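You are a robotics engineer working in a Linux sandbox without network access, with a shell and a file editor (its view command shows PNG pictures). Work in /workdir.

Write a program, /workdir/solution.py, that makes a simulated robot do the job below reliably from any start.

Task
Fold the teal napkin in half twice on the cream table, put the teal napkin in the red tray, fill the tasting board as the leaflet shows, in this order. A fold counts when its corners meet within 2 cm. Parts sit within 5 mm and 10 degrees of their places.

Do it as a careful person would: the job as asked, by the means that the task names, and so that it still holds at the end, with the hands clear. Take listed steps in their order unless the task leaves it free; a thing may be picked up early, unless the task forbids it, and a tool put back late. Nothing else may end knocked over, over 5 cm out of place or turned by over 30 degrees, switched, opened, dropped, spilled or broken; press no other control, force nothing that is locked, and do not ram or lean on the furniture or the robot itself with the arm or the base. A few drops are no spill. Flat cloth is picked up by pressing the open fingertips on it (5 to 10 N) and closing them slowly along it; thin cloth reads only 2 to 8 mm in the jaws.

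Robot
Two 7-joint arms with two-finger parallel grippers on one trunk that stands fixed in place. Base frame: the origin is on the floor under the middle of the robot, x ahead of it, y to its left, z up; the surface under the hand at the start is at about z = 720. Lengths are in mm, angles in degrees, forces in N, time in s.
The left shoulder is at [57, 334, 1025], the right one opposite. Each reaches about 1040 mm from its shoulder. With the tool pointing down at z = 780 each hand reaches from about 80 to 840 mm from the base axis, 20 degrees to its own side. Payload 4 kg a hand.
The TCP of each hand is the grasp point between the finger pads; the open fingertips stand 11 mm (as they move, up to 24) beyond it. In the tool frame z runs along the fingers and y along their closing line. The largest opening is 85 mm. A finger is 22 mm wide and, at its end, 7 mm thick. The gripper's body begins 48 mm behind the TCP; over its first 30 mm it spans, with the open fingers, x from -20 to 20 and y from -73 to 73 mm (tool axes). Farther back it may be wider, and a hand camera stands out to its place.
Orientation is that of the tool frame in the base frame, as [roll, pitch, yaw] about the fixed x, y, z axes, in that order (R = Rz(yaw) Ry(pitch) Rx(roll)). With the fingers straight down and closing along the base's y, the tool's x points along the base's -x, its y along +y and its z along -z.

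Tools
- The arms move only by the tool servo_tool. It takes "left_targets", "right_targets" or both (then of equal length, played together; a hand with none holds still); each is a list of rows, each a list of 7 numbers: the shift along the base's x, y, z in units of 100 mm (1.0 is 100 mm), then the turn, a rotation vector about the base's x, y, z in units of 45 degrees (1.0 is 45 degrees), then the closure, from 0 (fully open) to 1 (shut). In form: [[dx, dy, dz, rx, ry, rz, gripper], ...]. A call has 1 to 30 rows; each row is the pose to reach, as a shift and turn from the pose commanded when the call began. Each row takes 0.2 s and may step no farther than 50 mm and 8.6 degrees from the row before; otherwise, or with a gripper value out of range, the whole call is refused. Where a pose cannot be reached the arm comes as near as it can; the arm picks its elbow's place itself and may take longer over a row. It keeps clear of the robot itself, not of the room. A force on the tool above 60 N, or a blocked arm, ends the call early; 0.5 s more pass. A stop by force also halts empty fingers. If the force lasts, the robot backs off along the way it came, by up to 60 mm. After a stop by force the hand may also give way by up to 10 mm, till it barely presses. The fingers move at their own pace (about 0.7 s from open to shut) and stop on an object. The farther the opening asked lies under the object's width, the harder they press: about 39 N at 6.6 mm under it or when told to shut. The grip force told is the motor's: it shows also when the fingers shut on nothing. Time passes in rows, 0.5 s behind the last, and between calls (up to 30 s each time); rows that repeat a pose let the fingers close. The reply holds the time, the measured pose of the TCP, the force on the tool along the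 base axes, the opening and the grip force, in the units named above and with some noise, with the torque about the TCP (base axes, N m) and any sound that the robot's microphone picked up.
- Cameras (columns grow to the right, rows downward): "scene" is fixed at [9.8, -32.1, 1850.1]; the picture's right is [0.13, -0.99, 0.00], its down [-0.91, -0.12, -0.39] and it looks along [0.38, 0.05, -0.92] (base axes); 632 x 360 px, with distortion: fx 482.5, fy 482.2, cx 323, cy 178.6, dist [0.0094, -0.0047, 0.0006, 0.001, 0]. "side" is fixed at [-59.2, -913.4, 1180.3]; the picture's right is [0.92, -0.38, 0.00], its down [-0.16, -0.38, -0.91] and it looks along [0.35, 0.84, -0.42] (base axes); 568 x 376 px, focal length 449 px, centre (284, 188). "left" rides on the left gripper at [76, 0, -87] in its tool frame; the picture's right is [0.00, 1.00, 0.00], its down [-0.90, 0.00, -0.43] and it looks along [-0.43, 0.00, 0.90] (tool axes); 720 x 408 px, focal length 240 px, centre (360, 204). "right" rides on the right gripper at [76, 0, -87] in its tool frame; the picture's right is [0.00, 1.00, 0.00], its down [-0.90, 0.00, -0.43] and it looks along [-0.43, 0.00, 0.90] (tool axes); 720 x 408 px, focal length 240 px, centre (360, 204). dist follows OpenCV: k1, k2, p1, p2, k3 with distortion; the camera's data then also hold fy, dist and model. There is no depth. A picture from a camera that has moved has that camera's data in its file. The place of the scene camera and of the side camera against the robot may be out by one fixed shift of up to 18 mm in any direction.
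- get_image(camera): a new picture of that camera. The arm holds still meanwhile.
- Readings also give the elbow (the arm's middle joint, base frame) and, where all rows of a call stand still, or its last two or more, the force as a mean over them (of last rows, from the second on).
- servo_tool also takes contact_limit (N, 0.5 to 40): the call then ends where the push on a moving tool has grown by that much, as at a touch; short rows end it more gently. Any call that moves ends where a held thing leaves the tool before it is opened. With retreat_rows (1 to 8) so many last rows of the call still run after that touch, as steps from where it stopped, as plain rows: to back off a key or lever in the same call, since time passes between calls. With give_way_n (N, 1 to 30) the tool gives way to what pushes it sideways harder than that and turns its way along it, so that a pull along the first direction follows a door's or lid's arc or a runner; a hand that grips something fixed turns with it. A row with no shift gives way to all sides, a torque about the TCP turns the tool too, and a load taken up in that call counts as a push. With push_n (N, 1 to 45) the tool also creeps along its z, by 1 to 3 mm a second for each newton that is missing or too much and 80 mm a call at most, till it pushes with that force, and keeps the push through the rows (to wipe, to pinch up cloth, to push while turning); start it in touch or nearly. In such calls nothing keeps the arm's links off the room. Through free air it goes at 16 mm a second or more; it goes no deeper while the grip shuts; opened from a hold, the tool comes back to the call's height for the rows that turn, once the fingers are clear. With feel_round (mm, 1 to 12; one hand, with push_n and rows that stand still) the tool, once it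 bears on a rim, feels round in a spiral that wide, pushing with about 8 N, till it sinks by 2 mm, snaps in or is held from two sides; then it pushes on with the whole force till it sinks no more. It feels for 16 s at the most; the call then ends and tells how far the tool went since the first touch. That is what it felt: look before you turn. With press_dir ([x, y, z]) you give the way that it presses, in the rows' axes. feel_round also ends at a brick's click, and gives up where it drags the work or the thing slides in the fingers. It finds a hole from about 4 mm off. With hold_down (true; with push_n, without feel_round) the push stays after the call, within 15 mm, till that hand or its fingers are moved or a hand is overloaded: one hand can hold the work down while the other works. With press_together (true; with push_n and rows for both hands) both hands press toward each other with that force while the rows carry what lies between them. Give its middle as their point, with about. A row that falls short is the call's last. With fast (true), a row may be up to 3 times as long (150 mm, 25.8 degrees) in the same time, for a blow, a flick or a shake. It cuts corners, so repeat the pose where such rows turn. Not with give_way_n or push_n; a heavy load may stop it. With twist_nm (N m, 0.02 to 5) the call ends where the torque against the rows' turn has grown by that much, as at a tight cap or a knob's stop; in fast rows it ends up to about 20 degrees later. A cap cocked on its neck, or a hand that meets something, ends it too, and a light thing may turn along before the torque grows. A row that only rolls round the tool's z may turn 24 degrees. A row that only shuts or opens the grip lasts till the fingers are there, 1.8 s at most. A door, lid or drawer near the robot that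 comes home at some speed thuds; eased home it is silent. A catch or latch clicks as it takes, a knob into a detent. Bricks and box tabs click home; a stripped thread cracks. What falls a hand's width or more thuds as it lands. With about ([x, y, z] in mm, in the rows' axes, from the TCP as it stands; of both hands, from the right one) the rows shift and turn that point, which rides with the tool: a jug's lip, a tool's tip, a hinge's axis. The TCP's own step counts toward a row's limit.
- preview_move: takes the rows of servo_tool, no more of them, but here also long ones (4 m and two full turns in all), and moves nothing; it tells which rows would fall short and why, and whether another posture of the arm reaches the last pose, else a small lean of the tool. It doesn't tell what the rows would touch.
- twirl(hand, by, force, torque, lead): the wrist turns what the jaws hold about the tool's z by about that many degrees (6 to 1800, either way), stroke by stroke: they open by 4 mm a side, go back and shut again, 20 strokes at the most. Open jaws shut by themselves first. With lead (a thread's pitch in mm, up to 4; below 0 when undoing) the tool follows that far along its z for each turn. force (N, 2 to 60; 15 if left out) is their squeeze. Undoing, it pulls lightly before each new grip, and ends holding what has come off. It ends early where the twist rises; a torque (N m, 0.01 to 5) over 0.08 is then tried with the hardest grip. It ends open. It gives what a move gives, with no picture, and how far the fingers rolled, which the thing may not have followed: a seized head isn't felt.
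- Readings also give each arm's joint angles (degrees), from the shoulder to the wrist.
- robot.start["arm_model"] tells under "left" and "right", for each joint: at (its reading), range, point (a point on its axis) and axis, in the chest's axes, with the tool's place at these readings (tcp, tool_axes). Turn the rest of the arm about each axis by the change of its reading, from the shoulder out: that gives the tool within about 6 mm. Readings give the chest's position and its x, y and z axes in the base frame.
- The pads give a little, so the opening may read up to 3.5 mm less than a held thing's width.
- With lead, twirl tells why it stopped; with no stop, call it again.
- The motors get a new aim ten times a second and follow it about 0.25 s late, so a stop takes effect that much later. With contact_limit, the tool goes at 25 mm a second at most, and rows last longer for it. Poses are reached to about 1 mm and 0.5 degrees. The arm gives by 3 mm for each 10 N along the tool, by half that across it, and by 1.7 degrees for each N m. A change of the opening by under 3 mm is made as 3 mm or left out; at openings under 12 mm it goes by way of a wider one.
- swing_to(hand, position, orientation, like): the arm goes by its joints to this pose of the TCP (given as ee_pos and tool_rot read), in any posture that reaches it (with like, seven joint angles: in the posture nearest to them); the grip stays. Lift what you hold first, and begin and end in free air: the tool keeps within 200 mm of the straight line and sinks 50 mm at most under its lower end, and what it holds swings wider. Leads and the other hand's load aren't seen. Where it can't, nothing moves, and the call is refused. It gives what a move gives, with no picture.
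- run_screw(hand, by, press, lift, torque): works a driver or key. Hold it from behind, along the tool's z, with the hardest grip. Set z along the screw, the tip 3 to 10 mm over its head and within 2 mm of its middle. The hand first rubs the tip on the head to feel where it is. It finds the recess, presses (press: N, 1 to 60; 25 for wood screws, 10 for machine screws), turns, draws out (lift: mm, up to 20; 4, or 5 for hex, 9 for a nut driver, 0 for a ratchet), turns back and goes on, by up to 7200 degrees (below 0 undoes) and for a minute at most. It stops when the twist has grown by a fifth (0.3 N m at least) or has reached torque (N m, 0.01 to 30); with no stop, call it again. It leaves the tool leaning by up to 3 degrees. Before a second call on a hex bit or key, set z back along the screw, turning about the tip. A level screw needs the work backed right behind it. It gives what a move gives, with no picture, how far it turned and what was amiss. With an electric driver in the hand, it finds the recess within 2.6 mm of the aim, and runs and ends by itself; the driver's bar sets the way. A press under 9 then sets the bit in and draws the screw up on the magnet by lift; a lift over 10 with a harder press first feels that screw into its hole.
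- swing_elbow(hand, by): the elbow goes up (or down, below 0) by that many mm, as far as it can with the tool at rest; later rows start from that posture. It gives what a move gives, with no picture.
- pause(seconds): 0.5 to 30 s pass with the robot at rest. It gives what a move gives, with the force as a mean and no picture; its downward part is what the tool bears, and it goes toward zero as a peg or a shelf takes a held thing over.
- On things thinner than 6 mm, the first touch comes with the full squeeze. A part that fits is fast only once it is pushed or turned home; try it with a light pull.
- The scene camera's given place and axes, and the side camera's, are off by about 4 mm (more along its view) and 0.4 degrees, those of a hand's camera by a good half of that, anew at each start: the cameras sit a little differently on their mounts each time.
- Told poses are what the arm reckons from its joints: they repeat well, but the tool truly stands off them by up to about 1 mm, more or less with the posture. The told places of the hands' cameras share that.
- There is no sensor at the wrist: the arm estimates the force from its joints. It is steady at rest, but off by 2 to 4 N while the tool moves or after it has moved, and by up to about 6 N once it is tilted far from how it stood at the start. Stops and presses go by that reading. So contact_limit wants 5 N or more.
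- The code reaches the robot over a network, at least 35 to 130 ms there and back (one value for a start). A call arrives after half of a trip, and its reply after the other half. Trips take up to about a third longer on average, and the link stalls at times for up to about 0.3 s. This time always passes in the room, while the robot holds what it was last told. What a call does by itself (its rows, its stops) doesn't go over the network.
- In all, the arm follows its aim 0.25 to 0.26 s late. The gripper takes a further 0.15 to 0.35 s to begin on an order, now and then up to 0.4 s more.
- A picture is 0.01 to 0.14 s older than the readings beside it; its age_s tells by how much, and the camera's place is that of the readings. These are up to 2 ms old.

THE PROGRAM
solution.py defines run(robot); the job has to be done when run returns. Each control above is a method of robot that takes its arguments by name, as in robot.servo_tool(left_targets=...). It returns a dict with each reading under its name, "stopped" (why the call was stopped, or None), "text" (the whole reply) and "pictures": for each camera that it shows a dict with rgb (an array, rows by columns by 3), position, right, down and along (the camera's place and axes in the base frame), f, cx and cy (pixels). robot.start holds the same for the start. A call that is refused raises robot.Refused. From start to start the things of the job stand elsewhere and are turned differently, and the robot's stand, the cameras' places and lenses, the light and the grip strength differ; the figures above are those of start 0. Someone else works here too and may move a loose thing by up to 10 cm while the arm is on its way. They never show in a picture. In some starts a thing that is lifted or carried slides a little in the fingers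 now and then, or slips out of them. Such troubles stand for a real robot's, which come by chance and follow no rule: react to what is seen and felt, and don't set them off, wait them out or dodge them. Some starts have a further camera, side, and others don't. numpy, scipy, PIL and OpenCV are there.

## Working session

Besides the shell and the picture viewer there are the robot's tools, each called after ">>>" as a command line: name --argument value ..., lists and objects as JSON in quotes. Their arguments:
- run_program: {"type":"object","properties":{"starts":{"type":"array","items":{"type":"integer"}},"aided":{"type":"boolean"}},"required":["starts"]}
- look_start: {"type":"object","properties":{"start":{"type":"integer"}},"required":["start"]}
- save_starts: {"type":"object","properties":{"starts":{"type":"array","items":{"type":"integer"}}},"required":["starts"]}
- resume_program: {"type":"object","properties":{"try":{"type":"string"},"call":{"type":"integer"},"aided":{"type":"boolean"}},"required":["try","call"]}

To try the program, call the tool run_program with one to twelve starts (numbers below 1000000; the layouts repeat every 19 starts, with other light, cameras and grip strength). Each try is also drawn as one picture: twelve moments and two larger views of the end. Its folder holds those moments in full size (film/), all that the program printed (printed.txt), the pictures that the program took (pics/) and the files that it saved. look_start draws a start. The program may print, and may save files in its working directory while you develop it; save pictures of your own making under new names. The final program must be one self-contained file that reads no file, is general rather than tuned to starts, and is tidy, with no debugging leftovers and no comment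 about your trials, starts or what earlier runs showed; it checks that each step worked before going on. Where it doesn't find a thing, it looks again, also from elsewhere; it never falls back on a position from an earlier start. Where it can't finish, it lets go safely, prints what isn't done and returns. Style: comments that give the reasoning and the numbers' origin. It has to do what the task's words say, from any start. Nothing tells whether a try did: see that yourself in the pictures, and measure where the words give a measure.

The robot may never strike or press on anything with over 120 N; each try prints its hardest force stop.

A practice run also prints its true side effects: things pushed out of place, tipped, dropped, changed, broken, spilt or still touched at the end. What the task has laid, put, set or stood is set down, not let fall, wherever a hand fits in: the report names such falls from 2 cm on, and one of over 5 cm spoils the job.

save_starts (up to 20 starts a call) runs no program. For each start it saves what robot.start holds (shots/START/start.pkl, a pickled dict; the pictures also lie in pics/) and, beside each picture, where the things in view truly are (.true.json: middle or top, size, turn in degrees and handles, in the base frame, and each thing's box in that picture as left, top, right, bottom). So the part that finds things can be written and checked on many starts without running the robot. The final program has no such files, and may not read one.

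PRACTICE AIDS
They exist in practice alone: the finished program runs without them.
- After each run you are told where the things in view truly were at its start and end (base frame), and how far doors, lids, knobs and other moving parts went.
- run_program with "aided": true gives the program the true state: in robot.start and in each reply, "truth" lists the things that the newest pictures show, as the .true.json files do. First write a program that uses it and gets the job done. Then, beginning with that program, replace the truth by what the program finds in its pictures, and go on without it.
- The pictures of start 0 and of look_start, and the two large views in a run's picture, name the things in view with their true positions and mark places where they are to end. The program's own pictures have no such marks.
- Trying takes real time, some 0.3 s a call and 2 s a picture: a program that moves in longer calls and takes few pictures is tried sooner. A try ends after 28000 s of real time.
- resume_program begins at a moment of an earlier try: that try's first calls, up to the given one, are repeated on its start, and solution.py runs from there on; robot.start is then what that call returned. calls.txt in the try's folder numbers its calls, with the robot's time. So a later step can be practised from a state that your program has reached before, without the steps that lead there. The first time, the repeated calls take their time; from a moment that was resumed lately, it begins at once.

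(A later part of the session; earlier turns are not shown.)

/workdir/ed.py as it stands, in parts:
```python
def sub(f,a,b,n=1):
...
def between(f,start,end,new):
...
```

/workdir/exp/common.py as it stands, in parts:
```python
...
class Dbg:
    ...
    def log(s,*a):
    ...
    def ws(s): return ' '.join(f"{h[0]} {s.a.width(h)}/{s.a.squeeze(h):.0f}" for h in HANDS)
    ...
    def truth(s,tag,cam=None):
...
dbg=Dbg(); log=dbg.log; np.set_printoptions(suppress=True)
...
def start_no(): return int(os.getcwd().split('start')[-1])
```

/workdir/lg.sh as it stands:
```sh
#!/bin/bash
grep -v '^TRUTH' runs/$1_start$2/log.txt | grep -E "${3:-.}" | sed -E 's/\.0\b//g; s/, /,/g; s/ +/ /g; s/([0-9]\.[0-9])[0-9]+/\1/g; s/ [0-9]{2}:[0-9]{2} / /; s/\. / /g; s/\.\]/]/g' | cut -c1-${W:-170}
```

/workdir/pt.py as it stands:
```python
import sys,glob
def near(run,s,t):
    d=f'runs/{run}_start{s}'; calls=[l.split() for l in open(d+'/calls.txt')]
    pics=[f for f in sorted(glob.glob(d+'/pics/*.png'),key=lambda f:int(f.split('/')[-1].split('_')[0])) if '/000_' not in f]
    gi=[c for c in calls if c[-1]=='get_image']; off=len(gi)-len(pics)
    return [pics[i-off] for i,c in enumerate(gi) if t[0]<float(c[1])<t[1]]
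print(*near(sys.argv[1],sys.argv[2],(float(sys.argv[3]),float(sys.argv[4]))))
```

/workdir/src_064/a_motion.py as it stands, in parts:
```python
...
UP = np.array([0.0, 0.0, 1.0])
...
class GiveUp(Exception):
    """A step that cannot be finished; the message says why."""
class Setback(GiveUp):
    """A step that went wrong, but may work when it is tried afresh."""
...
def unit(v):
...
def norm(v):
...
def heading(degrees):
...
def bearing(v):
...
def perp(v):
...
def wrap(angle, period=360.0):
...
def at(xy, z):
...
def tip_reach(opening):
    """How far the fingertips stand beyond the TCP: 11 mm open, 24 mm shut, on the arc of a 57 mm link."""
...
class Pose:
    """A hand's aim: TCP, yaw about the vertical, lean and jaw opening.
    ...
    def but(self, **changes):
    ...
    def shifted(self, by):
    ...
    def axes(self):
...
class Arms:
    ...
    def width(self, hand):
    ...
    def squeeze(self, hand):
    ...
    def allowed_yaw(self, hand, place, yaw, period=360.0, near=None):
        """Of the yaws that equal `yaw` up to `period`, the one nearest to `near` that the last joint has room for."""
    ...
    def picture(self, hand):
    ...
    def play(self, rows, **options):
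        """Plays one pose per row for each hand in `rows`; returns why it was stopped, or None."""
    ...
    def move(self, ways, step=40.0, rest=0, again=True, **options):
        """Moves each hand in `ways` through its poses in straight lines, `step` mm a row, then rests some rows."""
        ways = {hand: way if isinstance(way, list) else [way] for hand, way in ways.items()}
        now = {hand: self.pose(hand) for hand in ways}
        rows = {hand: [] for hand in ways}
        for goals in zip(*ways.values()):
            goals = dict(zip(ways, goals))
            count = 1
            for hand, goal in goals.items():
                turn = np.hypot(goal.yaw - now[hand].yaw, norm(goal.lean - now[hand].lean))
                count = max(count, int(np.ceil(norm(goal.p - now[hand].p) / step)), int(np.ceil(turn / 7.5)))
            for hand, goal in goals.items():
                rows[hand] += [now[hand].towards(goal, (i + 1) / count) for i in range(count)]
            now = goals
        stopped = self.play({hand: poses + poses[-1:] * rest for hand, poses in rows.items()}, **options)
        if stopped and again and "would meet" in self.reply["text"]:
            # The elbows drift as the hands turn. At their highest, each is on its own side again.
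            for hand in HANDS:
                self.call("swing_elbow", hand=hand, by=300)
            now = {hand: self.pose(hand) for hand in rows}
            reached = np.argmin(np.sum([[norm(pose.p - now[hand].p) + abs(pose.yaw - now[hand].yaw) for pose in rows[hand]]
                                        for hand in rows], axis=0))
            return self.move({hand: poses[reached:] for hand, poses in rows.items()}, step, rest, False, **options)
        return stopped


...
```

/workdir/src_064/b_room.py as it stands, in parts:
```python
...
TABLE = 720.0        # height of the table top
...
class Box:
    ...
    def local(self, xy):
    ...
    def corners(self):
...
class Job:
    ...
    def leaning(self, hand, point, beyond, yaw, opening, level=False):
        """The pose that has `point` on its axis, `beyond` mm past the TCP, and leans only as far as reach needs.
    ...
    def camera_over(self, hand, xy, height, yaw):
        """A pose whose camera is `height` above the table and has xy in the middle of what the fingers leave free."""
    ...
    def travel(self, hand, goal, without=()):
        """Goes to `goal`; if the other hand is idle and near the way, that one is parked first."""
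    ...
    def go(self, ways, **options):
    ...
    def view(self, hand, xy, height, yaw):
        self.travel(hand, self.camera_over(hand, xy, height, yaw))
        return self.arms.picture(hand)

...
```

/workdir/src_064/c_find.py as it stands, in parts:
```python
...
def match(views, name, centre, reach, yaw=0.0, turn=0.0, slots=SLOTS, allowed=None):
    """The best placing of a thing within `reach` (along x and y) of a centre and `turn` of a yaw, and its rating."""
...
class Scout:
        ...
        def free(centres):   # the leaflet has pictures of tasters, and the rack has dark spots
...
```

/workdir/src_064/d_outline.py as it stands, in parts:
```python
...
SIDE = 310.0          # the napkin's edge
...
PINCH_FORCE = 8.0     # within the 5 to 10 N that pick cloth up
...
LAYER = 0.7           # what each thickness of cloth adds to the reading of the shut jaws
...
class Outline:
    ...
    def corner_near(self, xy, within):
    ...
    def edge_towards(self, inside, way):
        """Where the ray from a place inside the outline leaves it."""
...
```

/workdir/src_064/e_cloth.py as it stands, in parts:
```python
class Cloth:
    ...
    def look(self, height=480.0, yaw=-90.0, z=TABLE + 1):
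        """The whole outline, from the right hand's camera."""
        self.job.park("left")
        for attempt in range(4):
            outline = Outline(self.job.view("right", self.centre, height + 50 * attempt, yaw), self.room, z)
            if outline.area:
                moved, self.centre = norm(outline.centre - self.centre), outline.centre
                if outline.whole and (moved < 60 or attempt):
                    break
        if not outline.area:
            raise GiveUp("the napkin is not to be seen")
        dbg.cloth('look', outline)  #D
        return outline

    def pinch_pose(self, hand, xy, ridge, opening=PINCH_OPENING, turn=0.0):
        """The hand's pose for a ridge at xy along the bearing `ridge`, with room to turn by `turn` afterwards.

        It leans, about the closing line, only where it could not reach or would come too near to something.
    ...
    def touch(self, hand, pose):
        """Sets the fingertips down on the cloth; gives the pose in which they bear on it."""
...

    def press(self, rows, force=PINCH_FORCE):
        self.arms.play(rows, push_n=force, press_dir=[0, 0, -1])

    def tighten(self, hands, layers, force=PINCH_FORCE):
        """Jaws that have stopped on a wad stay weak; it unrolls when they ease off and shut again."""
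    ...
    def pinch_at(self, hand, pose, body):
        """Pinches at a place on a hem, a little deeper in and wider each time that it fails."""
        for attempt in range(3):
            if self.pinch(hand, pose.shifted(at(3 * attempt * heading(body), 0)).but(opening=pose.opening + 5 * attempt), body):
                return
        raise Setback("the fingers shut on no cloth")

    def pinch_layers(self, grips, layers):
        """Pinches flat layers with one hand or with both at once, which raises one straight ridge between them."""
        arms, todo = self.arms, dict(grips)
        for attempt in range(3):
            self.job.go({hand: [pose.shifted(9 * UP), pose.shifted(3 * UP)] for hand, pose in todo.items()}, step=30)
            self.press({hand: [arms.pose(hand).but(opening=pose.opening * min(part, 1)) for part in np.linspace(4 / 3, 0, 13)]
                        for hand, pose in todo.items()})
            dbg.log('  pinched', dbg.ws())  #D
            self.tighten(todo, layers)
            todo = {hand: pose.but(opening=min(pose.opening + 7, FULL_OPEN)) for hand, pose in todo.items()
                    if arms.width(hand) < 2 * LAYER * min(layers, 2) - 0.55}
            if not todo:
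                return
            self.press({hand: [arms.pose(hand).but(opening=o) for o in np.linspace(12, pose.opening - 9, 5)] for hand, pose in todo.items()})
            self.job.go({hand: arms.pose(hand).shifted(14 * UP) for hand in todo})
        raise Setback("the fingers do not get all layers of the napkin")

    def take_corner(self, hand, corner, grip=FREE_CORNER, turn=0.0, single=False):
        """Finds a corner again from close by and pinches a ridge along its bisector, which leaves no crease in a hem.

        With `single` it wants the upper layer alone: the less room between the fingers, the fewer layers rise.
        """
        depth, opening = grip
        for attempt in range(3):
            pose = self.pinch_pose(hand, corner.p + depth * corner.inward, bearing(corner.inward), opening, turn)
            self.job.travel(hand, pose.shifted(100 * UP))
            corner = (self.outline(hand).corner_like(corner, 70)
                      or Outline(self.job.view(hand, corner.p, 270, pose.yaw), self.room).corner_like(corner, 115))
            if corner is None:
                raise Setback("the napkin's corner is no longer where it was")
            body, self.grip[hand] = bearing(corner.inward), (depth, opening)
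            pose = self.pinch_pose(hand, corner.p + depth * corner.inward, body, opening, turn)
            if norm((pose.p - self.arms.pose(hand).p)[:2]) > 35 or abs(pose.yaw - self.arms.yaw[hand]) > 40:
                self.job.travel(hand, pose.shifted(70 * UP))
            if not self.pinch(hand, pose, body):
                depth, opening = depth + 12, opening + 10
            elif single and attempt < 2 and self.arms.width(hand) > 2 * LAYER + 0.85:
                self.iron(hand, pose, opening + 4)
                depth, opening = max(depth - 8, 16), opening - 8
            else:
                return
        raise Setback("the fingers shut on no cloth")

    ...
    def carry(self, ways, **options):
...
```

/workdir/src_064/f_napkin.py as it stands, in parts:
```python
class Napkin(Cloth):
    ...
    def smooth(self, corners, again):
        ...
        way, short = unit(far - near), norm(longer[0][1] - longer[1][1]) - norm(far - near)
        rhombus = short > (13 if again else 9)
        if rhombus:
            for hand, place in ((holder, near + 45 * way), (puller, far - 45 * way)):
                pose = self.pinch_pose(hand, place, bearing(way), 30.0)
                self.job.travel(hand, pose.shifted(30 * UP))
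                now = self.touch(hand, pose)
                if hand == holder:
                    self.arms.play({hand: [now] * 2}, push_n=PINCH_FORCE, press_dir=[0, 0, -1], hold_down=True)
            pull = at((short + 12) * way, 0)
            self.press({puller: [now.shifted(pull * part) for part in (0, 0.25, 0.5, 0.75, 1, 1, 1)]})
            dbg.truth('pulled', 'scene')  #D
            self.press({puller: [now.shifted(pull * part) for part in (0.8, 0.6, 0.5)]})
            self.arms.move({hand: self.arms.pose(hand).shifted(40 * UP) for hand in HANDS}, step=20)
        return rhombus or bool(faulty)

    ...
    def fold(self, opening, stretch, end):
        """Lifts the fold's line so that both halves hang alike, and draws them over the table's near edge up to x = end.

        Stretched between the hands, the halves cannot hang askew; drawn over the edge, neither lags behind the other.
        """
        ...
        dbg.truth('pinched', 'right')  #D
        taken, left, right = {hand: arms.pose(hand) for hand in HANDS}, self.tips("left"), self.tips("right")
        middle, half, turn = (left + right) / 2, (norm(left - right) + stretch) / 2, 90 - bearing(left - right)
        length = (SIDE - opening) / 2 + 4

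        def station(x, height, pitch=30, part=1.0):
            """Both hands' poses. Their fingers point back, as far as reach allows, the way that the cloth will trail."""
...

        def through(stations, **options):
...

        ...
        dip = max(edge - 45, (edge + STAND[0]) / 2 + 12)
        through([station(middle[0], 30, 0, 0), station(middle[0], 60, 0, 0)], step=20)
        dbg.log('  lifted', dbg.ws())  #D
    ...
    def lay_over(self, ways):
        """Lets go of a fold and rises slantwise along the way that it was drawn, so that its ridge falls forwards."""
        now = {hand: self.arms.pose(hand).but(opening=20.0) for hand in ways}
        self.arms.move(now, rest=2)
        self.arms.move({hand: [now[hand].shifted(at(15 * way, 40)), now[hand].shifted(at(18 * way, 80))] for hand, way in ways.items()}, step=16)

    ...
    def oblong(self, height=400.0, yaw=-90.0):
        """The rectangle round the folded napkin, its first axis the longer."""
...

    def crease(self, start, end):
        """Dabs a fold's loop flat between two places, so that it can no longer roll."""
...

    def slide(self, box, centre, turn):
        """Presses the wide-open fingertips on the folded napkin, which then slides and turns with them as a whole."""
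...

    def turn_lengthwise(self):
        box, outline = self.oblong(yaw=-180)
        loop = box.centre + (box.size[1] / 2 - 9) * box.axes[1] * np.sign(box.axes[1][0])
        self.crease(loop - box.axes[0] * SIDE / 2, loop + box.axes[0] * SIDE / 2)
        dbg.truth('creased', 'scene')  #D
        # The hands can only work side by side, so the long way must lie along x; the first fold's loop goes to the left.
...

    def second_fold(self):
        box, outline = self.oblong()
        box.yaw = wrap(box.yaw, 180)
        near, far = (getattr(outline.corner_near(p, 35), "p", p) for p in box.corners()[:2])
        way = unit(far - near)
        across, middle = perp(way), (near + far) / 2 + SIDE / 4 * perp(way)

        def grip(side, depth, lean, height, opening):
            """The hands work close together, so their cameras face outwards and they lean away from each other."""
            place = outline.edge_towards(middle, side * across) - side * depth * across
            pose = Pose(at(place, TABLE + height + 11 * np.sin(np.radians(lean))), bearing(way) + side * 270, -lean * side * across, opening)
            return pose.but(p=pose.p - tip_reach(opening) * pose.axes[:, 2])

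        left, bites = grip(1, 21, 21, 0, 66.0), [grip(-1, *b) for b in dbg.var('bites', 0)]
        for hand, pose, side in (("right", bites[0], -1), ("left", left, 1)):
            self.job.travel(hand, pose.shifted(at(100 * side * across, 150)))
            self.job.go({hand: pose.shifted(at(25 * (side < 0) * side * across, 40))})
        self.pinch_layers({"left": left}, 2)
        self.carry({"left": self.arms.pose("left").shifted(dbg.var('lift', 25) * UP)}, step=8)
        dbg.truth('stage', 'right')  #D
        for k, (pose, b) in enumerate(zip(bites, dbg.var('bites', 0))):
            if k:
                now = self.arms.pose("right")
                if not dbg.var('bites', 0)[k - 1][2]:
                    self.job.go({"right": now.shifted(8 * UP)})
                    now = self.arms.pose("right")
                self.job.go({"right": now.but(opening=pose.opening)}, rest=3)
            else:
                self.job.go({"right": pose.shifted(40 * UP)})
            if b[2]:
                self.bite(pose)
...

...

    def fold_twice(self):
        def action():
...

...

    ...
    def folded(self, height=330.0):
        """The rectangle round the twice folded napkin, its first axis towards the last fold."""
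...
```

```bash
cd /workdir && W=330 ./lg.sh 064 3831 | grep -B6 -A8 "TEXT" | head -40; W=260 ./lg.sh 064 3836 | sed -n 114,124p; python3 mont.py 3 500 $(python3 pk.py 064 spine,half,drawn 3836) $(python3 pt.py 064 3836 552 590 | cut -d' ' -f1-6)
```

```text
 area 0.9 True [318.3 315.8] [([286,81],96,[300,281],1),([292,-218],92,[91,98],0),([585,-238],91,[223,204],1),([564,75],102,[278,124],0)]
 pinch right [ 312.4 -191.8 742.6] -131 [0 0] op 46 w 2 42
 pinch left [ 558.4 -217.3 743.9] 130 [ 4 -5] op 46 w 2 41.6
 flat True 1
278.9 #115 hang [[198,87,1089],[191,-196,1089],[159,-232,824],[179,54,815]] d 283 269 287 277 x 417 371 top 1089 open 0.1
287.4 #118 trailed [[603,87,749],[601,-195,751],[315,-173,721],[304,74,723]] d 282 288 247 300 x 389 402 top 751 open 0.7
TEXT 317.2 ['right hand out of reach,approached as far as the arm can: row 1 (row 1: joint 6 at its end (1 is at the shoulder); short by 5 mm and 1 degrees)[[39,337,1445],[208,-186,1392]]']
SETBACK the arm fell short of its aim
TEXT 328.9 ['right hand out of reach,approached as far as the arm can: row 1 (row 1: joint 6 at its end (1 is at the shoulder); short by 7 mm and 1 degrees)[[39,337,1445],[206,-177,1389]]']
SETBACK the arm fell short of its aim
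TEXT 340.7 ['right hand out of reach,approached as far as the arm can: row 1 (row 1: joint 6 at its end (1 is at the shoulder); short by 7 mm and 1 degrees)[[39,337,1445],[206,-180,1391]]']
SETBACK the arm fell short of its aim
GIVEUP folding the napkin: the arm fell short of its aim
 found tray 0.9 [ 534 -449] err [-0.2 0.2] 0.6
 found tray 0.9 [ 534 -297] err [-0.2 -0.5] 0.3
DONE putting the tray back 360.7 39:07
STEP number in hole 1 363.3
 found rack 0.9 [544 296] err [0 0.1] -0.6
366.7 #164 AIM number [-0.8 0.5]
 found tray 0.9 [ 552 -527] err [-0.2 2 ] -0
576.6 #262 look [[508,-481,730],[502,-490,725],[511,-482,726],[510,-481,729]] d 12 12 3 2 x 5 13 top 753 open 0.2
 area 0.2 True [160.6 159.3] [([506,-481],98,[157,152],2),([474,-636],85,[134,157],2),([656,-512],96,[152,139],0),([626,-657],101,[142,150],7)]
 nudge [ 25 -40] -3
 found tray 0.9 [ 542 -488] err [0.4 1.1] -0.4
591.5 #271 look [[498,-437,730],[491,-446,725],[500,-439,726],[499,-438,729]] d 12 11 3 2 x 5 12 top 753 open 0.2
 area 0.2 True [160.1 158.7] [([495,-437],98,[156,152],2),([458,-590],87,[133,153],2),([644,-473],96,[152,139],0),([608,-617],102,[142,147],7)]
GIVEUP putting the napkin in the tray: the napkin lies on the tray's rim
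 found tray 0.9 [ 542 -487] err [-0.4 2 ] -0.2
 found tray 0.9 [ 629 -418] err [-0.3 1.7] 0.2
DONE putting the tray back 611.7 53:39
```

View /workdir/view/m.png

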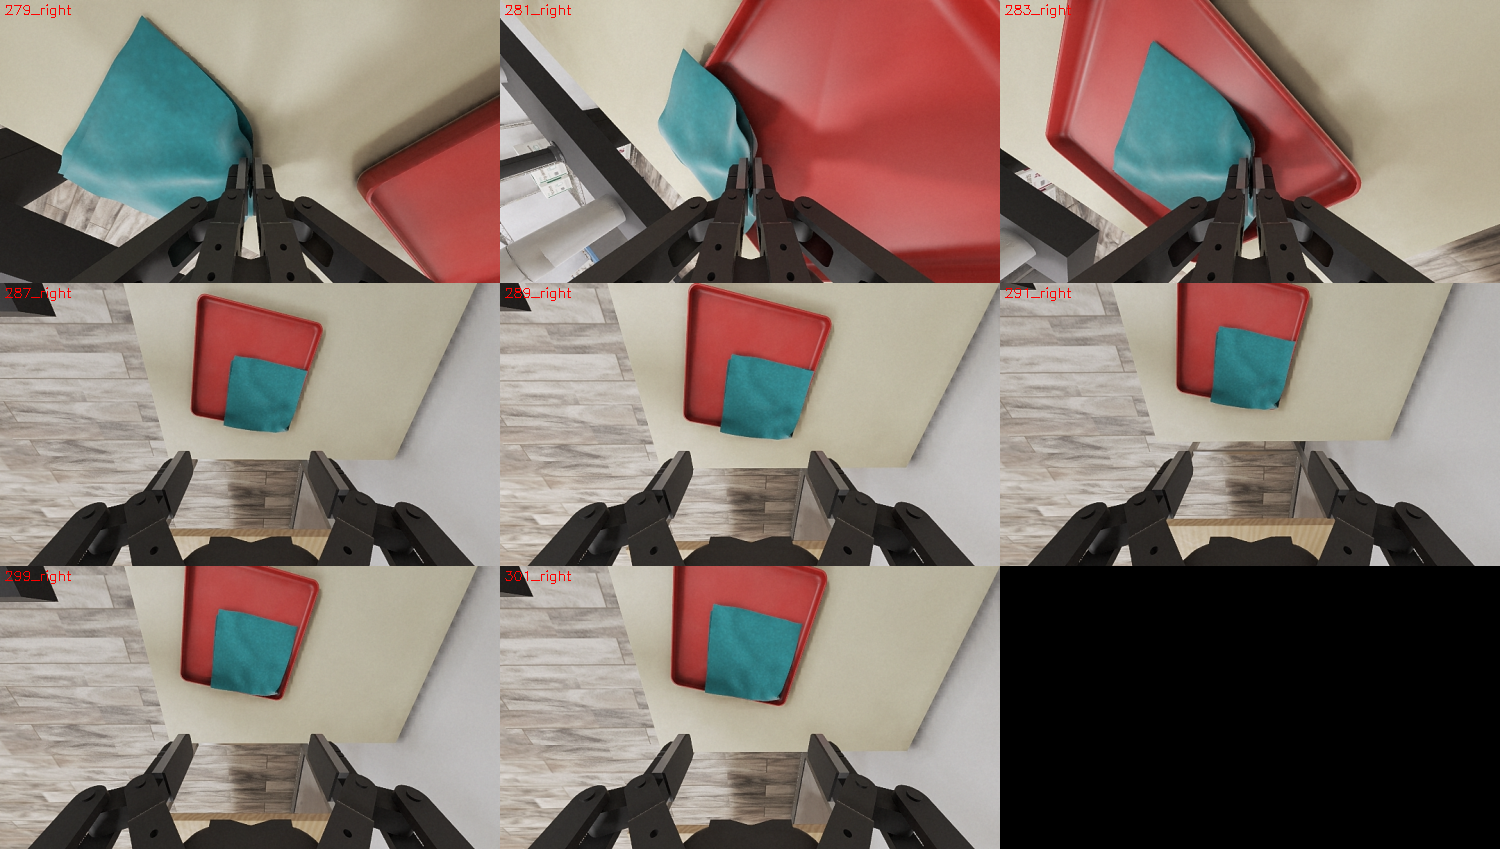

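```bash
cd /workdir && cat > rel.py <<'E'
import glob,re,ast,sys,numpy as np
for run in sys.argv[1:]:
  for d in sorted(glob.glob(f'runs/{run}_start*')):
    L=open(d+'/log.txt').read().split('\n'); prev=None; pw=''
    for l in L:
        if 'pinch right' in l: pw=l.split(' w ')[1]
        m=re.match(r'\s*([\d.]+) #\d+ (\w+) (\[\[.*\]\]) d .* top ([\d.]+)',l)
        if m:
            o=np.array(ast.literal_eval(m[3]))
            if prev is not None: print(d[5:],'w',pw,'moved',(o.mean(0)-prev).round(),'top',m[4]); prev=None
            if m[2]=='drawn': prev=o.mean(0)
E
python3 rel.py 060 061 062 063 064 2>/dev/null; ls runs | sed 's/_start.*//' | uniq -c | tail -22
```

```text
063_start88 w 2.2 12.0 moved [-0.  0.  0.] top 741.0
063_start91 w 3.2 24.8 moved [-1.  0.  0.] top 758.0
063_start92 w 2.5 28.8 moved [1. 1. 0.] top 748.0
063_start93 w 3.3 17.5 moved [ 1. -1.  0.] top 739.0
063_start94 w 2.1 38.6 moved [0. 0. 0.] top 751.0
063_start95 w 2.3 34.0 moved [0. 0. 0.] top 752.0
063_start96 w 2.2 42.4 moved [0. 0. 0.] top 734.0
063_start97 w 2.8 9.4 moved [0. 1. 0.] top 755.0
063_start99 w 2.9 19.7 moved [0. 0. 0.] top 758.0
064_start3820 w 1.9 26.5 moved [ 0.  0. -0.] top 745.0
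064_start3827 w 2.9 30.7 moved [-0.  0.  0.] top 753.0
064_start3832 w 2.9 27.4 moved [ 0.  0. -0.] top 747.0
064_start3833 w 2.0 32.7 moved [0. 0. 0.] top 746.0
064_start3834 w 1.9 42.0 moved [-0.  0.  0.] top 747.0
064_start3836 w 3.3 6.8 moved [ 44. -19.  -1.] top 763.0
064_start3841 w 1.9 23.3 moved [1. 0. 0.] top 742.0
064_start3842 w 2.7 37.1 moved [-0.  2.  0.] top 754.0
     12 046
      1 047
      1 048
      1 049
      1 050
      1 051
      1 052
      1 053
      1 054
      1 055
      1 056
     12 057
      1 058
      1 059
      1 060
      1 061
      3 062
     12 063
     12 064
      1 065
      1 066
      1 067
```

```bash
cd /workdir && for s in 3820 3827 3833 3834 3836 3841 3842; do echo $s; grep -B3 "^FLAT" runs/064_start$s/log.txt | grep -E "look|area" | cut -c1-230; grep -m1 " creased " runs/064_start$s/log.txt | cut -c1-150; done; python3 mont.py 3 600 $(for s in 3820 3836 3841 3842 3832 3827; do t=$(grep -m1 " creased " runs/064_start$s/log.txt | awk '{print $1}'); python3 pt.py 064 $s $t $(python3 -c "print($t+20)") | awk '{print $NF}'; done)
```

```text
3820
304.2 #144 look [[670, -342, 721], [362, -326, 721], [379, -21, 728], [681, -33, 729]] d 308 306 302 309 x 433 433 top 729.0 open 0.99
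    area 0.99 True [313.1 315.5] [([385.0, -21.0], 97, [298.0, 303.0], 0), ([367.0, -324.0], 99, [302.0, 303.0], 1), ([669.0, -342.0], 93, [307.0, 302.0], 2), ([687.0, -31.0], 92, [303.0, 307.0], 4)]
368.1 #169 creased [[479, -348, 722], [467, -335, 721], [466, -34, 727], [465, -34, 721]] d 18 301 6 314 x 314 301 top 734.0 open 0.52
3827
387.8 #177 look [[323, -282, 721], [346, 31, 726], [647, -12, 721], [615, -286, 740]] d 314 304 277 293 x 422 416 top 740.0 open 0.94
    area 0.96 True [313.  310.8] [([344.0, 27.0], 92, [308.0, 243.0], 1), ([326.0, -285.0], 92, [217.0, 311.0], 2), ([616.0, -297.0], 88, [79.0, 69.0], 2), ([645.0, -12.0], 99, [144.0, 247.0], 3)]
456.4 #203 creased [[389, -292, 726], [391, 21, 727], [393, 16, 725], [388, -288, 721]] d 313 6 304 6 x 308 309 top 729.0 open 0.52
3833
250.9 #109 look [[309, -302, 728], [280, 5, 721], [592, 24, 721], [611, -281, 727]] d 308 313 306 303 x 432 437 top 728.0 open 0.96
    area 0.97 True [313.3 318.8] [([281.0, 3.0], 99, [305.0, 309.0], 1), ([311.0, -300.0], 86, [301.0, 244.0], 1), ([611.0, -283.0], 100, [119.0, 300.0], 2), ([591.0, 23.0], 89, [308.0, 303.0], 2)]
308.5 #133 creased [[389, -296, 730], [392, 18, 722], [394, 21, 722], [391, -292, 721]] d 314 4 313 10 x 317 310 top 730.0 open 0.5
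3834
305.3 #135 look [[313, -339, 724], [296, -28, 724], [604, 1, 721], [627, -310, 722]] d 311 309 312 315 x 448 435 top 730.0 open 0.98
    area 0.98 True [317.1 315. ] [([299.0, -29.0], 94, [309.0, 306.0], 1), ([315.0, -338.0], 96, [310.0, 309.0], 1), ([625.0, -310.0], 91, [308.0, 310.0], 2), ([605.0, -1.0], 87, [306.0, 308.0], 2)]
362.5 #159 creased [[389, -331, 726], [391, -18, 725], [391, -10, 725], [387, -327, 721]] d 313 8 317 7 x 321 309 top 726.0 open 0.52
3836
324.5 #147 look [[403, 15, 721], [382, -292, 732], [687, -304, 721], [705, -8, 721]] d 308 305 297 303 x 427 430 top 732.0 open 0.95
    area 0.98 True [316.9 314.1] [([403.0, 14.0], 90, [308.0, 298.0], 1), ([378.0, -298.0], 96, [304.0, 109.0], 4), ([685.0, -303.0], 94, [294.0, 302.0], 2), ([704.0, -9.0], 102, [89.0, 295.0], 1)]
380.7 #171 creased [[472, 8, 724], [465, -301, 735], [460, -301, 721], [471, 8, 723]] d 309 15 309 1 x 309 309 top 735.0 open 0.51
3841
351.2 #154 look [[594, 19, 721], [283, 0, 721], [314, -306, 734], [616, -290, 721]] d 312 308 303 310 x 429 442 top 734.0 open 0.97
    area 0.98 True [313.4 315.1] [([287.0, -1.0], 99, [303.0, 308.0], 1), ([313.0, -303.0], 88, [298.0, 303.0], 2), ([615.0, -288.0], 95, [304.0, 299.0], 4), ([594.0, 19.0], 89, [307.0, 302.0], 2)]
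429.6 #181 creased [[391, 16, 724], [392, 14, 724], [393, -295, 735], [390, -298, 722]] d 2 309 14 314 x 311 312 top 735.0 open 0.52
3842
381.9 #163 look [[328, 54, 723], [315, -247, 732], [618, -261, 731], [635, 41, 724]] d 301 303 303 307 x 428 431 top 732.0 open 0.97
    area 1.01 True [320.9 315.2] [([328.0, 54.0], 101, [302.0, 303.0], 2), ([309.0, -253.0], 102, [59.0, 302.0], 4), ([619.0, -265.0], 92, [306.0, 303.0], 1), ([637.0, 39.0], 90, [119.0, 304.0], 2)]
438.8 #187 creased [[397, 46, 725], [397, -254, 733], [393, -262, 721], [395, 52, 723]] d 300 15 314 7 x 308 306 top 733.0 open 0.53
```

View /workdir/view/m.png

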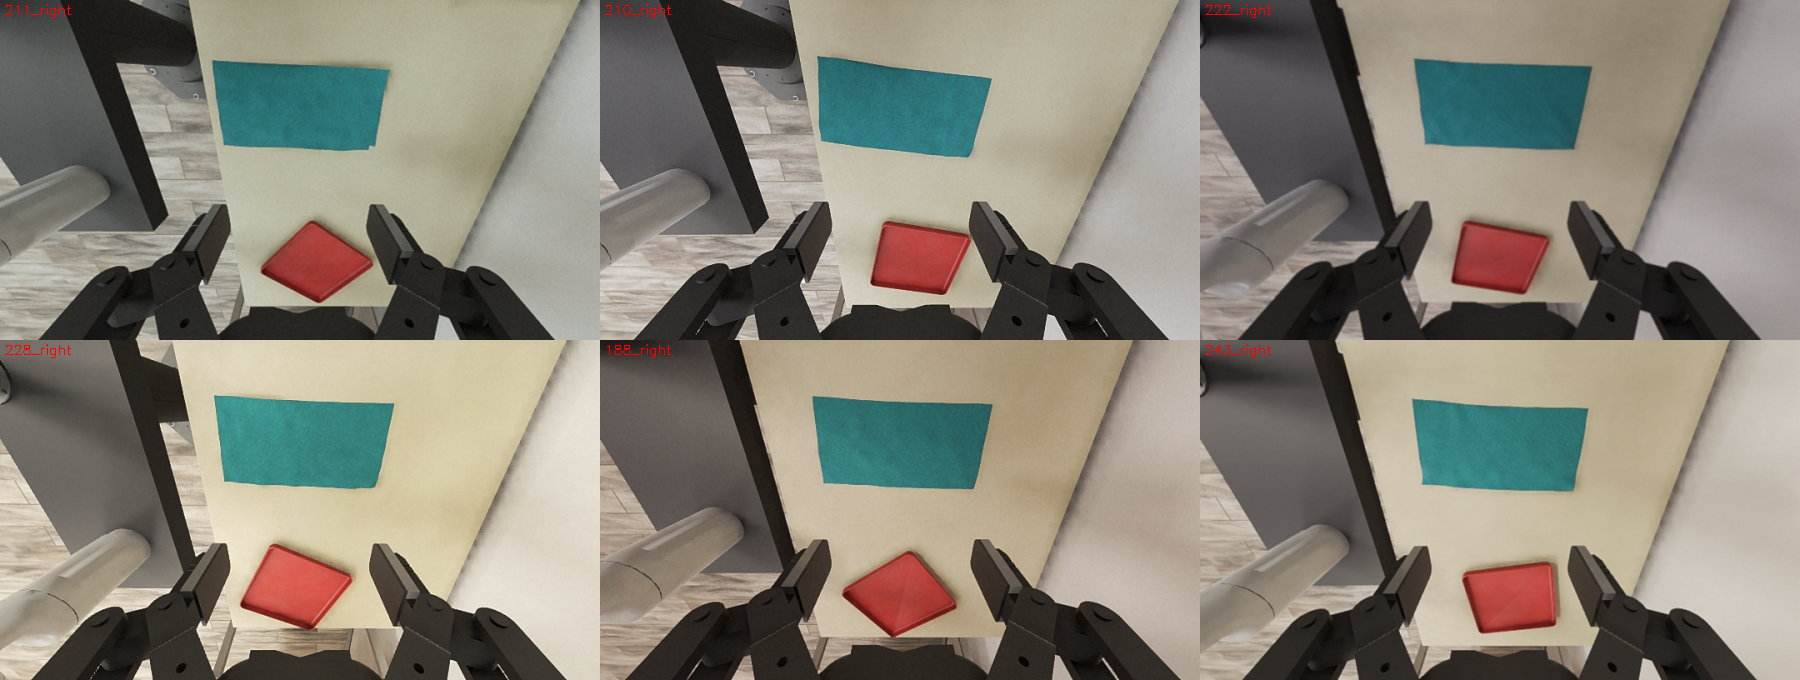

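```bash
cd /workdir && cat ed.py && cat > /tmp/p1.py <<'E'
from ed import *
f='src/f_napkin.py'
between(f,'    def second_fold(self):','    def fold_twice(self):','''    def second_fold(self):
        box, outline = self.oblong()
        box.yaw = wrap(box.yaw, 180)
        near, far = (getattr(outline.corner_near(p, 35), "p", p) for p in box.corners()[:2])
        way, opening, give = unit(far - near), 66.0, 6.0   # two layers need that opening to rise together
        across, middle = perp(way), (near + far) / 2 + SIDE / 4 * perp(way)

        def grip(side, depth, lean):
            """The hands work close together, so their cameras face outwards and they lean away from each other."""
            place = outline.edge_towards(middle, side * across) - side * depth * across
            pose = Pose(at(place, TABLE + 11 * np.sin(np.radians(lean))), bearing(way) + side * 270, -lean * side * across, opening)
            return pose.but(p=pose.p - tip_reach(opening) * pose.axes[:, 2])

        left, right = grip(1, 21, 21), grip(-1, 19, 6)
        for hand, pose, side in (("right", right, -1), ("left", left, 1)):
            self.job.travel(hand, pose.shifted(at(100 * side * across, 150)))
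            self.job.go({hand: pose.shifted(40 * UP)})
        # At the hems the two layers are loose, and each would buckle where it likes. So the right hand pins them flat
        # while the left takes the first fold and lifts it; the taut ridge then leads both up between the right fingers.
        self.press({"right": [self.touch("right", right)] * 3}, hold_down=True)
        dbg.truth('stage', 'right')  #D
        self.pinch_layers({"left": left}, 2)
        dbg.truth('stage', 'right')  #D
        self.carry({"left": self.arms.pose("left").shifted(at(-give * across, 45))}, step=8)
        dbg.truth('stage', 'right')  #D
        self.pinch_layers({"right": right}, 2, pinned=True)
        self.fold(opening, 5 + give, max(self.room.near_edge + 191, 480))
        self.spine = heading(0)

''')
sub(f,'(norm(left - right) + stretch) / 2','(norm((left - right)[:2]) + stretch) / 2')
sub(f,'''through([station(middle[0], 30, 0, 0), station(middle[0], 60, 0, 0)], step=20)''','''through([station(middle[0], 35, 0, 0), station(middle[0], 65, 0, 0)], step=20)''')
sub(f,'''self.arms.play({hand: [now] * 2}, push_n=PINCH_FORCE, press_dir=[0, 0, -1], hold_down=True)''','''self.press({hand: [now] * 2}, hold_down=True)''')
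sub(f,'''        now = {hand: self.arms.pose(hand).but(opening=20.0) for hand in ways}
''','''        # Jaws that stayed weak hold a wad, which swells and needs more room to come free.
        now = {hand: self.arms.pose(hand).but(opening=20.0 if self.arms.squeeze(hand) > 9 else 36.0) for hand in ways}
''')
between(f,'    def crease(self, start, end):','    def slide(self, box','''    def dab(self, places, yaw, opening):
        """Presses the cloth flat at some places, with the fingertips coming down to 1 mm above the table."""
        yaw = self.arms.allowed_yaw("right", np.mean(places, axis=0), yaw, 180)
        poses = [self.job.leaning("right", at(place, TABLE + 1), tip_reach(opening), yaw, opening, level=True) for place in places]
        self.job.travel("right", poses[0].shifted(35 * UP))
        for pose in poses:
            self.job.go({"right": [pose.shifted(35 * UP), pose.shifted(8 * UP), pose, pose, pose, pose.shifted(35 * UP)]})

''')
sub(f,'''        loop = box.centre + (box.size[1] / 2 - 9) * box.axes[1] * np.sign(box.axes[1][0])
        self.crease(loop - box.axes[0] * SIDE / 2, loop + box.axes[0] * SIDE / 2)
''','''        out = box.axes[1] * np.sign(box.axes[1][0])
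        # Once the fold's loop is creased it can no longer roll; tips that have been pinched before may still be curled.
        self.dab([box.centre + (box.size[1] / 2 - 9) * out + along * SIDE * perp(out) for along in (-1 / 3, 0, 1 / 3)], box.yaw + 90, 45.0)
        tips = [outline.corner_near(box.centre - SIDE / 4 * out + side * SIDE / 2 * perp(out), 35) for side in (1, -1)]
        if any(tips):
            self.dab([tip.p + 7 * tip.inward for tip in tips if tip], box.yaw + 90, 0.0)
''')
between(f,'        for attempt in range(3):\n            tray, (box, outline)','@@END@@','') if False else None
s=open(f).read(); i=s.index('        for attempt in range(3):\n            tray, (box, outline)')
s=s[:i]+'''        for attempt in range(4):
            tray, (box, outline) = self.tray.look(), self.folded()
            off = tray.centre - box.centre
            if np.abs(tray.local(box.centre)).max() > 65:
                raise Setback("the napkin was left behind")
            if np.abs(tray.local(outline.points)).max() < 110 + 2 * attempt:   # the rim's outer edge is at 114
                return
            if attempt < 3:
                # The tray is light and goes part of the way with it.
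                dbg.log('  nudge', tray.local(box.centre).round(), round(wrap(tray.yaw - box.yaw, 90)))  #D
                self.tray.touched = True
                self.slide(box, tray.centre + 0.5 * bool(attempt) * off, wrap(tray.yaw - box.yaw, 90))
        raise GiveUp("the napkin lies on the tray's rim")
'''
open(f,'w').write(s)

f='src/e_cloth.py'
sub(f,'''    def press(self, rows, force=PINCH_FORCE):
        self.arms.play(rows, push_n=force, press_dir=[0, 0, -1])''','''    def press(self, rows, force=PINCH_FORCE, **options):
        self.arms.play(rows, push_n=force, press_dir=[0, 0, -1], **options)''')
between(f,'    def pinch_layers(self','    def take_corner(','''    def pinch_layers(self, grips, layers, pinned=False):
        """Pinches flat layers with one hand or with both at once, which raises one straight ridge between them.

        With `pinned` the fingertips stand on the cloth already. A ridge that lacks a layer is ironed out and taken
        anew with more room between the fingers, a crumpled one with less.
        """
        arms, todo = self.arms, dict(grips)
        for attempt in range(3):
            if attempt or not pinned:
                self.job.go({hand: [pose.shifted(9 * UP), pose.shifted(3 * UP)] for hand, pose in todo.items()}, step=30)
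            self.press({hand: [arms.pose(hand).but(opening=pose.opening * min(part, 1)) for part in np.linspace(4 / 3, 0, 13)]
                        for hand, pose in todo.items()})
            dbg.log('  pinched', dbg.ws())  #D
            self.tighten(todo, layers)
            excess = {hand: arms.width(hand) - 2 * LAYER * layers for hand in todo}
            todo = {hand: pose for hand, pose in todo.items() if excess[hand] < -0.55 or (excess[hand] > 3.2 and attempt < 2)}
            if not todo:
                return
            self.press({hand: [arms.pose(hand).but(opening=o) for o in np.linspace(12, pose.opening - 2, 5)] for hand, pose in todo.items()})
            self.job.go({hand: arms.pose(hand).shifted(14 * UP) for hand in todo})
            todo = {hand: pose.but(opening=pose.opening - 7 * np.sign(excess[hand])) for hand, pose in todo.items()}
        raise Setback("the fingers do not get all layers of the napkin")

''')

f='src/a_motion.py'
sub(f,'''if stopped and again and "would meet" in self.reply["text"]:
            # The elbows drift as the hands turn. At their highest, each is on its own side again.''','''if stopped and again and any(words in self.reply["text"] for words in ("would meet", "at its end")):
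            # The elbows drift as the hands turn. At their highest, each is on its own side and the wrists are least bent.''')
f='src/b_room.py'
sub(f,'''        self.travel(hand, self.camera_over(hand, xy, height, yaw))
        return self.arms.picture(hand)''','''        """A picture of a place from above; since it tells where it was taken, the arm need not get all the way."""
        try:
            self.travel(hand, self.camera_over(hand, xy, height, yaw))
        except Setback:
            if self.arms.pose(hand).p[2] < TABLE + 150:
                raise
        return self.arms.picture(hand)''')
E
cp /tmp/p1.py p1_tmp.py && python3 p1_tmp.py; rm p1_tmp.py
cat > exp/e13.py <<'E'
run0=run; Arms=X
Dbg.now=lambda s:time.strftime('%M:%S')
def run(robot):
    k=start_no(); dbg.cap=500; dbg.cap2=900; dbg.V=dict(napkin=not 1900<=k<3800,board=k>=1900)
    try: run0(robot)
    except Limit: log('LIMIT')
E
./build.sh common e13 && cat m1.py | head -70
```

```text
def sub(f,a,b,n=1):
    s=open(f).read(); assert a in s,(f,a); open(f,'w').write(s.replace(a,b) if n==0 else s.replace(a,b,n))
def between(f,start,end,new):
    s=open(f).read(); i=s.index(start); j=s.index(end,i) if end else len(s); open(f,'w').write(s[:i]+new+s[j:])
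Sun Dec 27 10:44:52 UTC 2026
import sys,os; sys.path.insert(0,'/workdir'); os.makedirs('/tmp/mk_start0',exist_ok=True); os.chdir('/tmp/mk_start0')
import numpy as np, solution as S, mock, ds
O=dict(ni=S.Napkin.__init__,ji=S.Job.__init__,sl=S.Napkin.slide,ff=S.Parts.find_foot,lo=S.Parts.lower,gr=S.Parts.grasp,it=S.Napkin.iron)
for K in map(int,sys.argv[1:]):
    k=K%19; S.start_no=lambda:K; T=ds.full(k)
    print('start',K); open('log.txt','w'); S.dbg.a=None; m=mock.Mock(k); st={}; m.start['truth']=T
    def ini(s,job,t,c): O['ni'](s,job,t,c); st['n']=s
    def ji(s,a,r): O['ji'](s,a,r); st['room']=m.room=r
    S.Napkin.__init__=ini; S.Job.__init__=ji
    def match(views,name,centre,reach,yaw=0,turn=0,slots=None,allowed=None):
        if name in st['room'].things: return st['room'].things[name],1
        t=ds.named(T,S.dbg.NAMES.get(name,name+' taster')); size,h,r=S.SHAPES[name]
        if not t: return S.Box(st['room'].table.place((194,400)),0,size,h,r),1
        return S.Box(ds.pos(t[0]),S.wrap(t[0]['yaw'],90),size,h,r),1
    S.match=match; S.View.hole=lambda s,mouth,r,w=6:mouth; S.dbg.contrast=0; S.View.peg_end=lambda s,foot,r:foot; S.dbg.band=0; S.rate=lambda *a:np.ones(1); S.LAYER=0.5
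    def grasp(s,pose,foot,w,*r): m.part=w; O['gr'](s,pose,foot,w,*r)
    def lower(s,mouth,turn,depth,f=7): return O['lo'](s,mouth,turn,min(depth,12),f)
    S.Parts.grasp=grasp; S.Parts.lower=lower
    heap=ds.pos(ds.named(T,'teal napkin')[0])[:2]+np.array([[0,110],[60,20],[50,-70],[-60,-80],[-70,30]])
    def render(fs):
        n=st.get('n')
        if n is None or n.spot is None: return heap
        sp=n.spot
        if 'first_fold' in fs or 'turn_lengthwise' in fs: st['tr']=st['room'].things['tray'].centre.round()
        if 'fan_out' in fs: st['p']=n.tips('right')[:2]+np.array([[0,0],[70,210],[80,320],[0,400],[-85,315],[-70,190]] if K>=3800 else [[0,0],[-80,200],[-80,260],[(90,-70)[K%2],405],[70,150]] if K%2==0 else [[0,0],[-70,150],[-70,405],[80,260],[80,200]])
        elif 'tent' in fs and 'look_left' in fs:
            h=n.tips('right')[:2]; st['p']=h+np.array([[0,0],[-234,200],[-40,430],[0,390]])@sp.axes; st['flat']=1
        elif 'take_corner' in fs: pass
        elif 'square_up' in fs or 'first_fold' in fs: st['p']=sp.corners()
        elif 'spread' in fs: st['p']=sp.corners()+[[6,6],[0,0],[-6,-6],[0,0]] if st.get('flat') else st.get('p',heap)
        elif ('second_fold' in fs or 'turn_lengthwise' in fs) and 'fold' not in fs:
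            st['p']=S.Box(n.centre,sp.yaw,(146,315),0).corners() if not st.get('slid') else S.Box(n.centre,0,(315,146),0).corners()
        elif n.spine is not None and 'into_tray' in fs and 'folded' in fs and st.get('ironed'): st['p']=S.Box(n.centre,S.bearing(n.spine),(150,150),0).corners()
        elif n.spine is not None: st['p']=S.Box(n.centre,S.bearing(n.spine),(150,150),0).corners()
        return st.get('p',heap)
    def slide(s,*a): O['sl'](s,*a); st['slid']=1
    S.Napkin.slide=slide; m.render=render
    S.run(m)
    t=st['room'].things['tray']; n=st['n']; print('   edge',round(st['room'].near_edge),'tray',t.centre.round(),round(t.yaw),'cleared',st.get('tr'))
    print('  ',[l.strip()[:90] for l in open('log.txt') if l.startswith(('spot','SETB','GIVE'))])
```

```bash
cd /workdir && python3 m1.py 3800 3805 3811 2>&1 | tail -20
```

```text
start 3800
    REACH left 733 lay_over<fold<first_fold<action<retry
The job is done.
   edge 200 tray [ 384. -403.] 6 cleared [ 384. -543.]
   ['spot [ 450. -155.]']
start 3805
The job is done.
   edge 250 tray [ 421. -356.] 13 cleared [ 421. -466.]
   ['spot [450. -70.]']
start 3811
    REACH left 733 lay_over<fold<first_fold<action<retry
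    ROOM right 1 slide<bring<put_back<<lambda><attempt
The job is done.
   edge 300 tray [ 601. -329.] 11 cleared [ 571. -529.]
   ['spot [ 475. -135.]']
```

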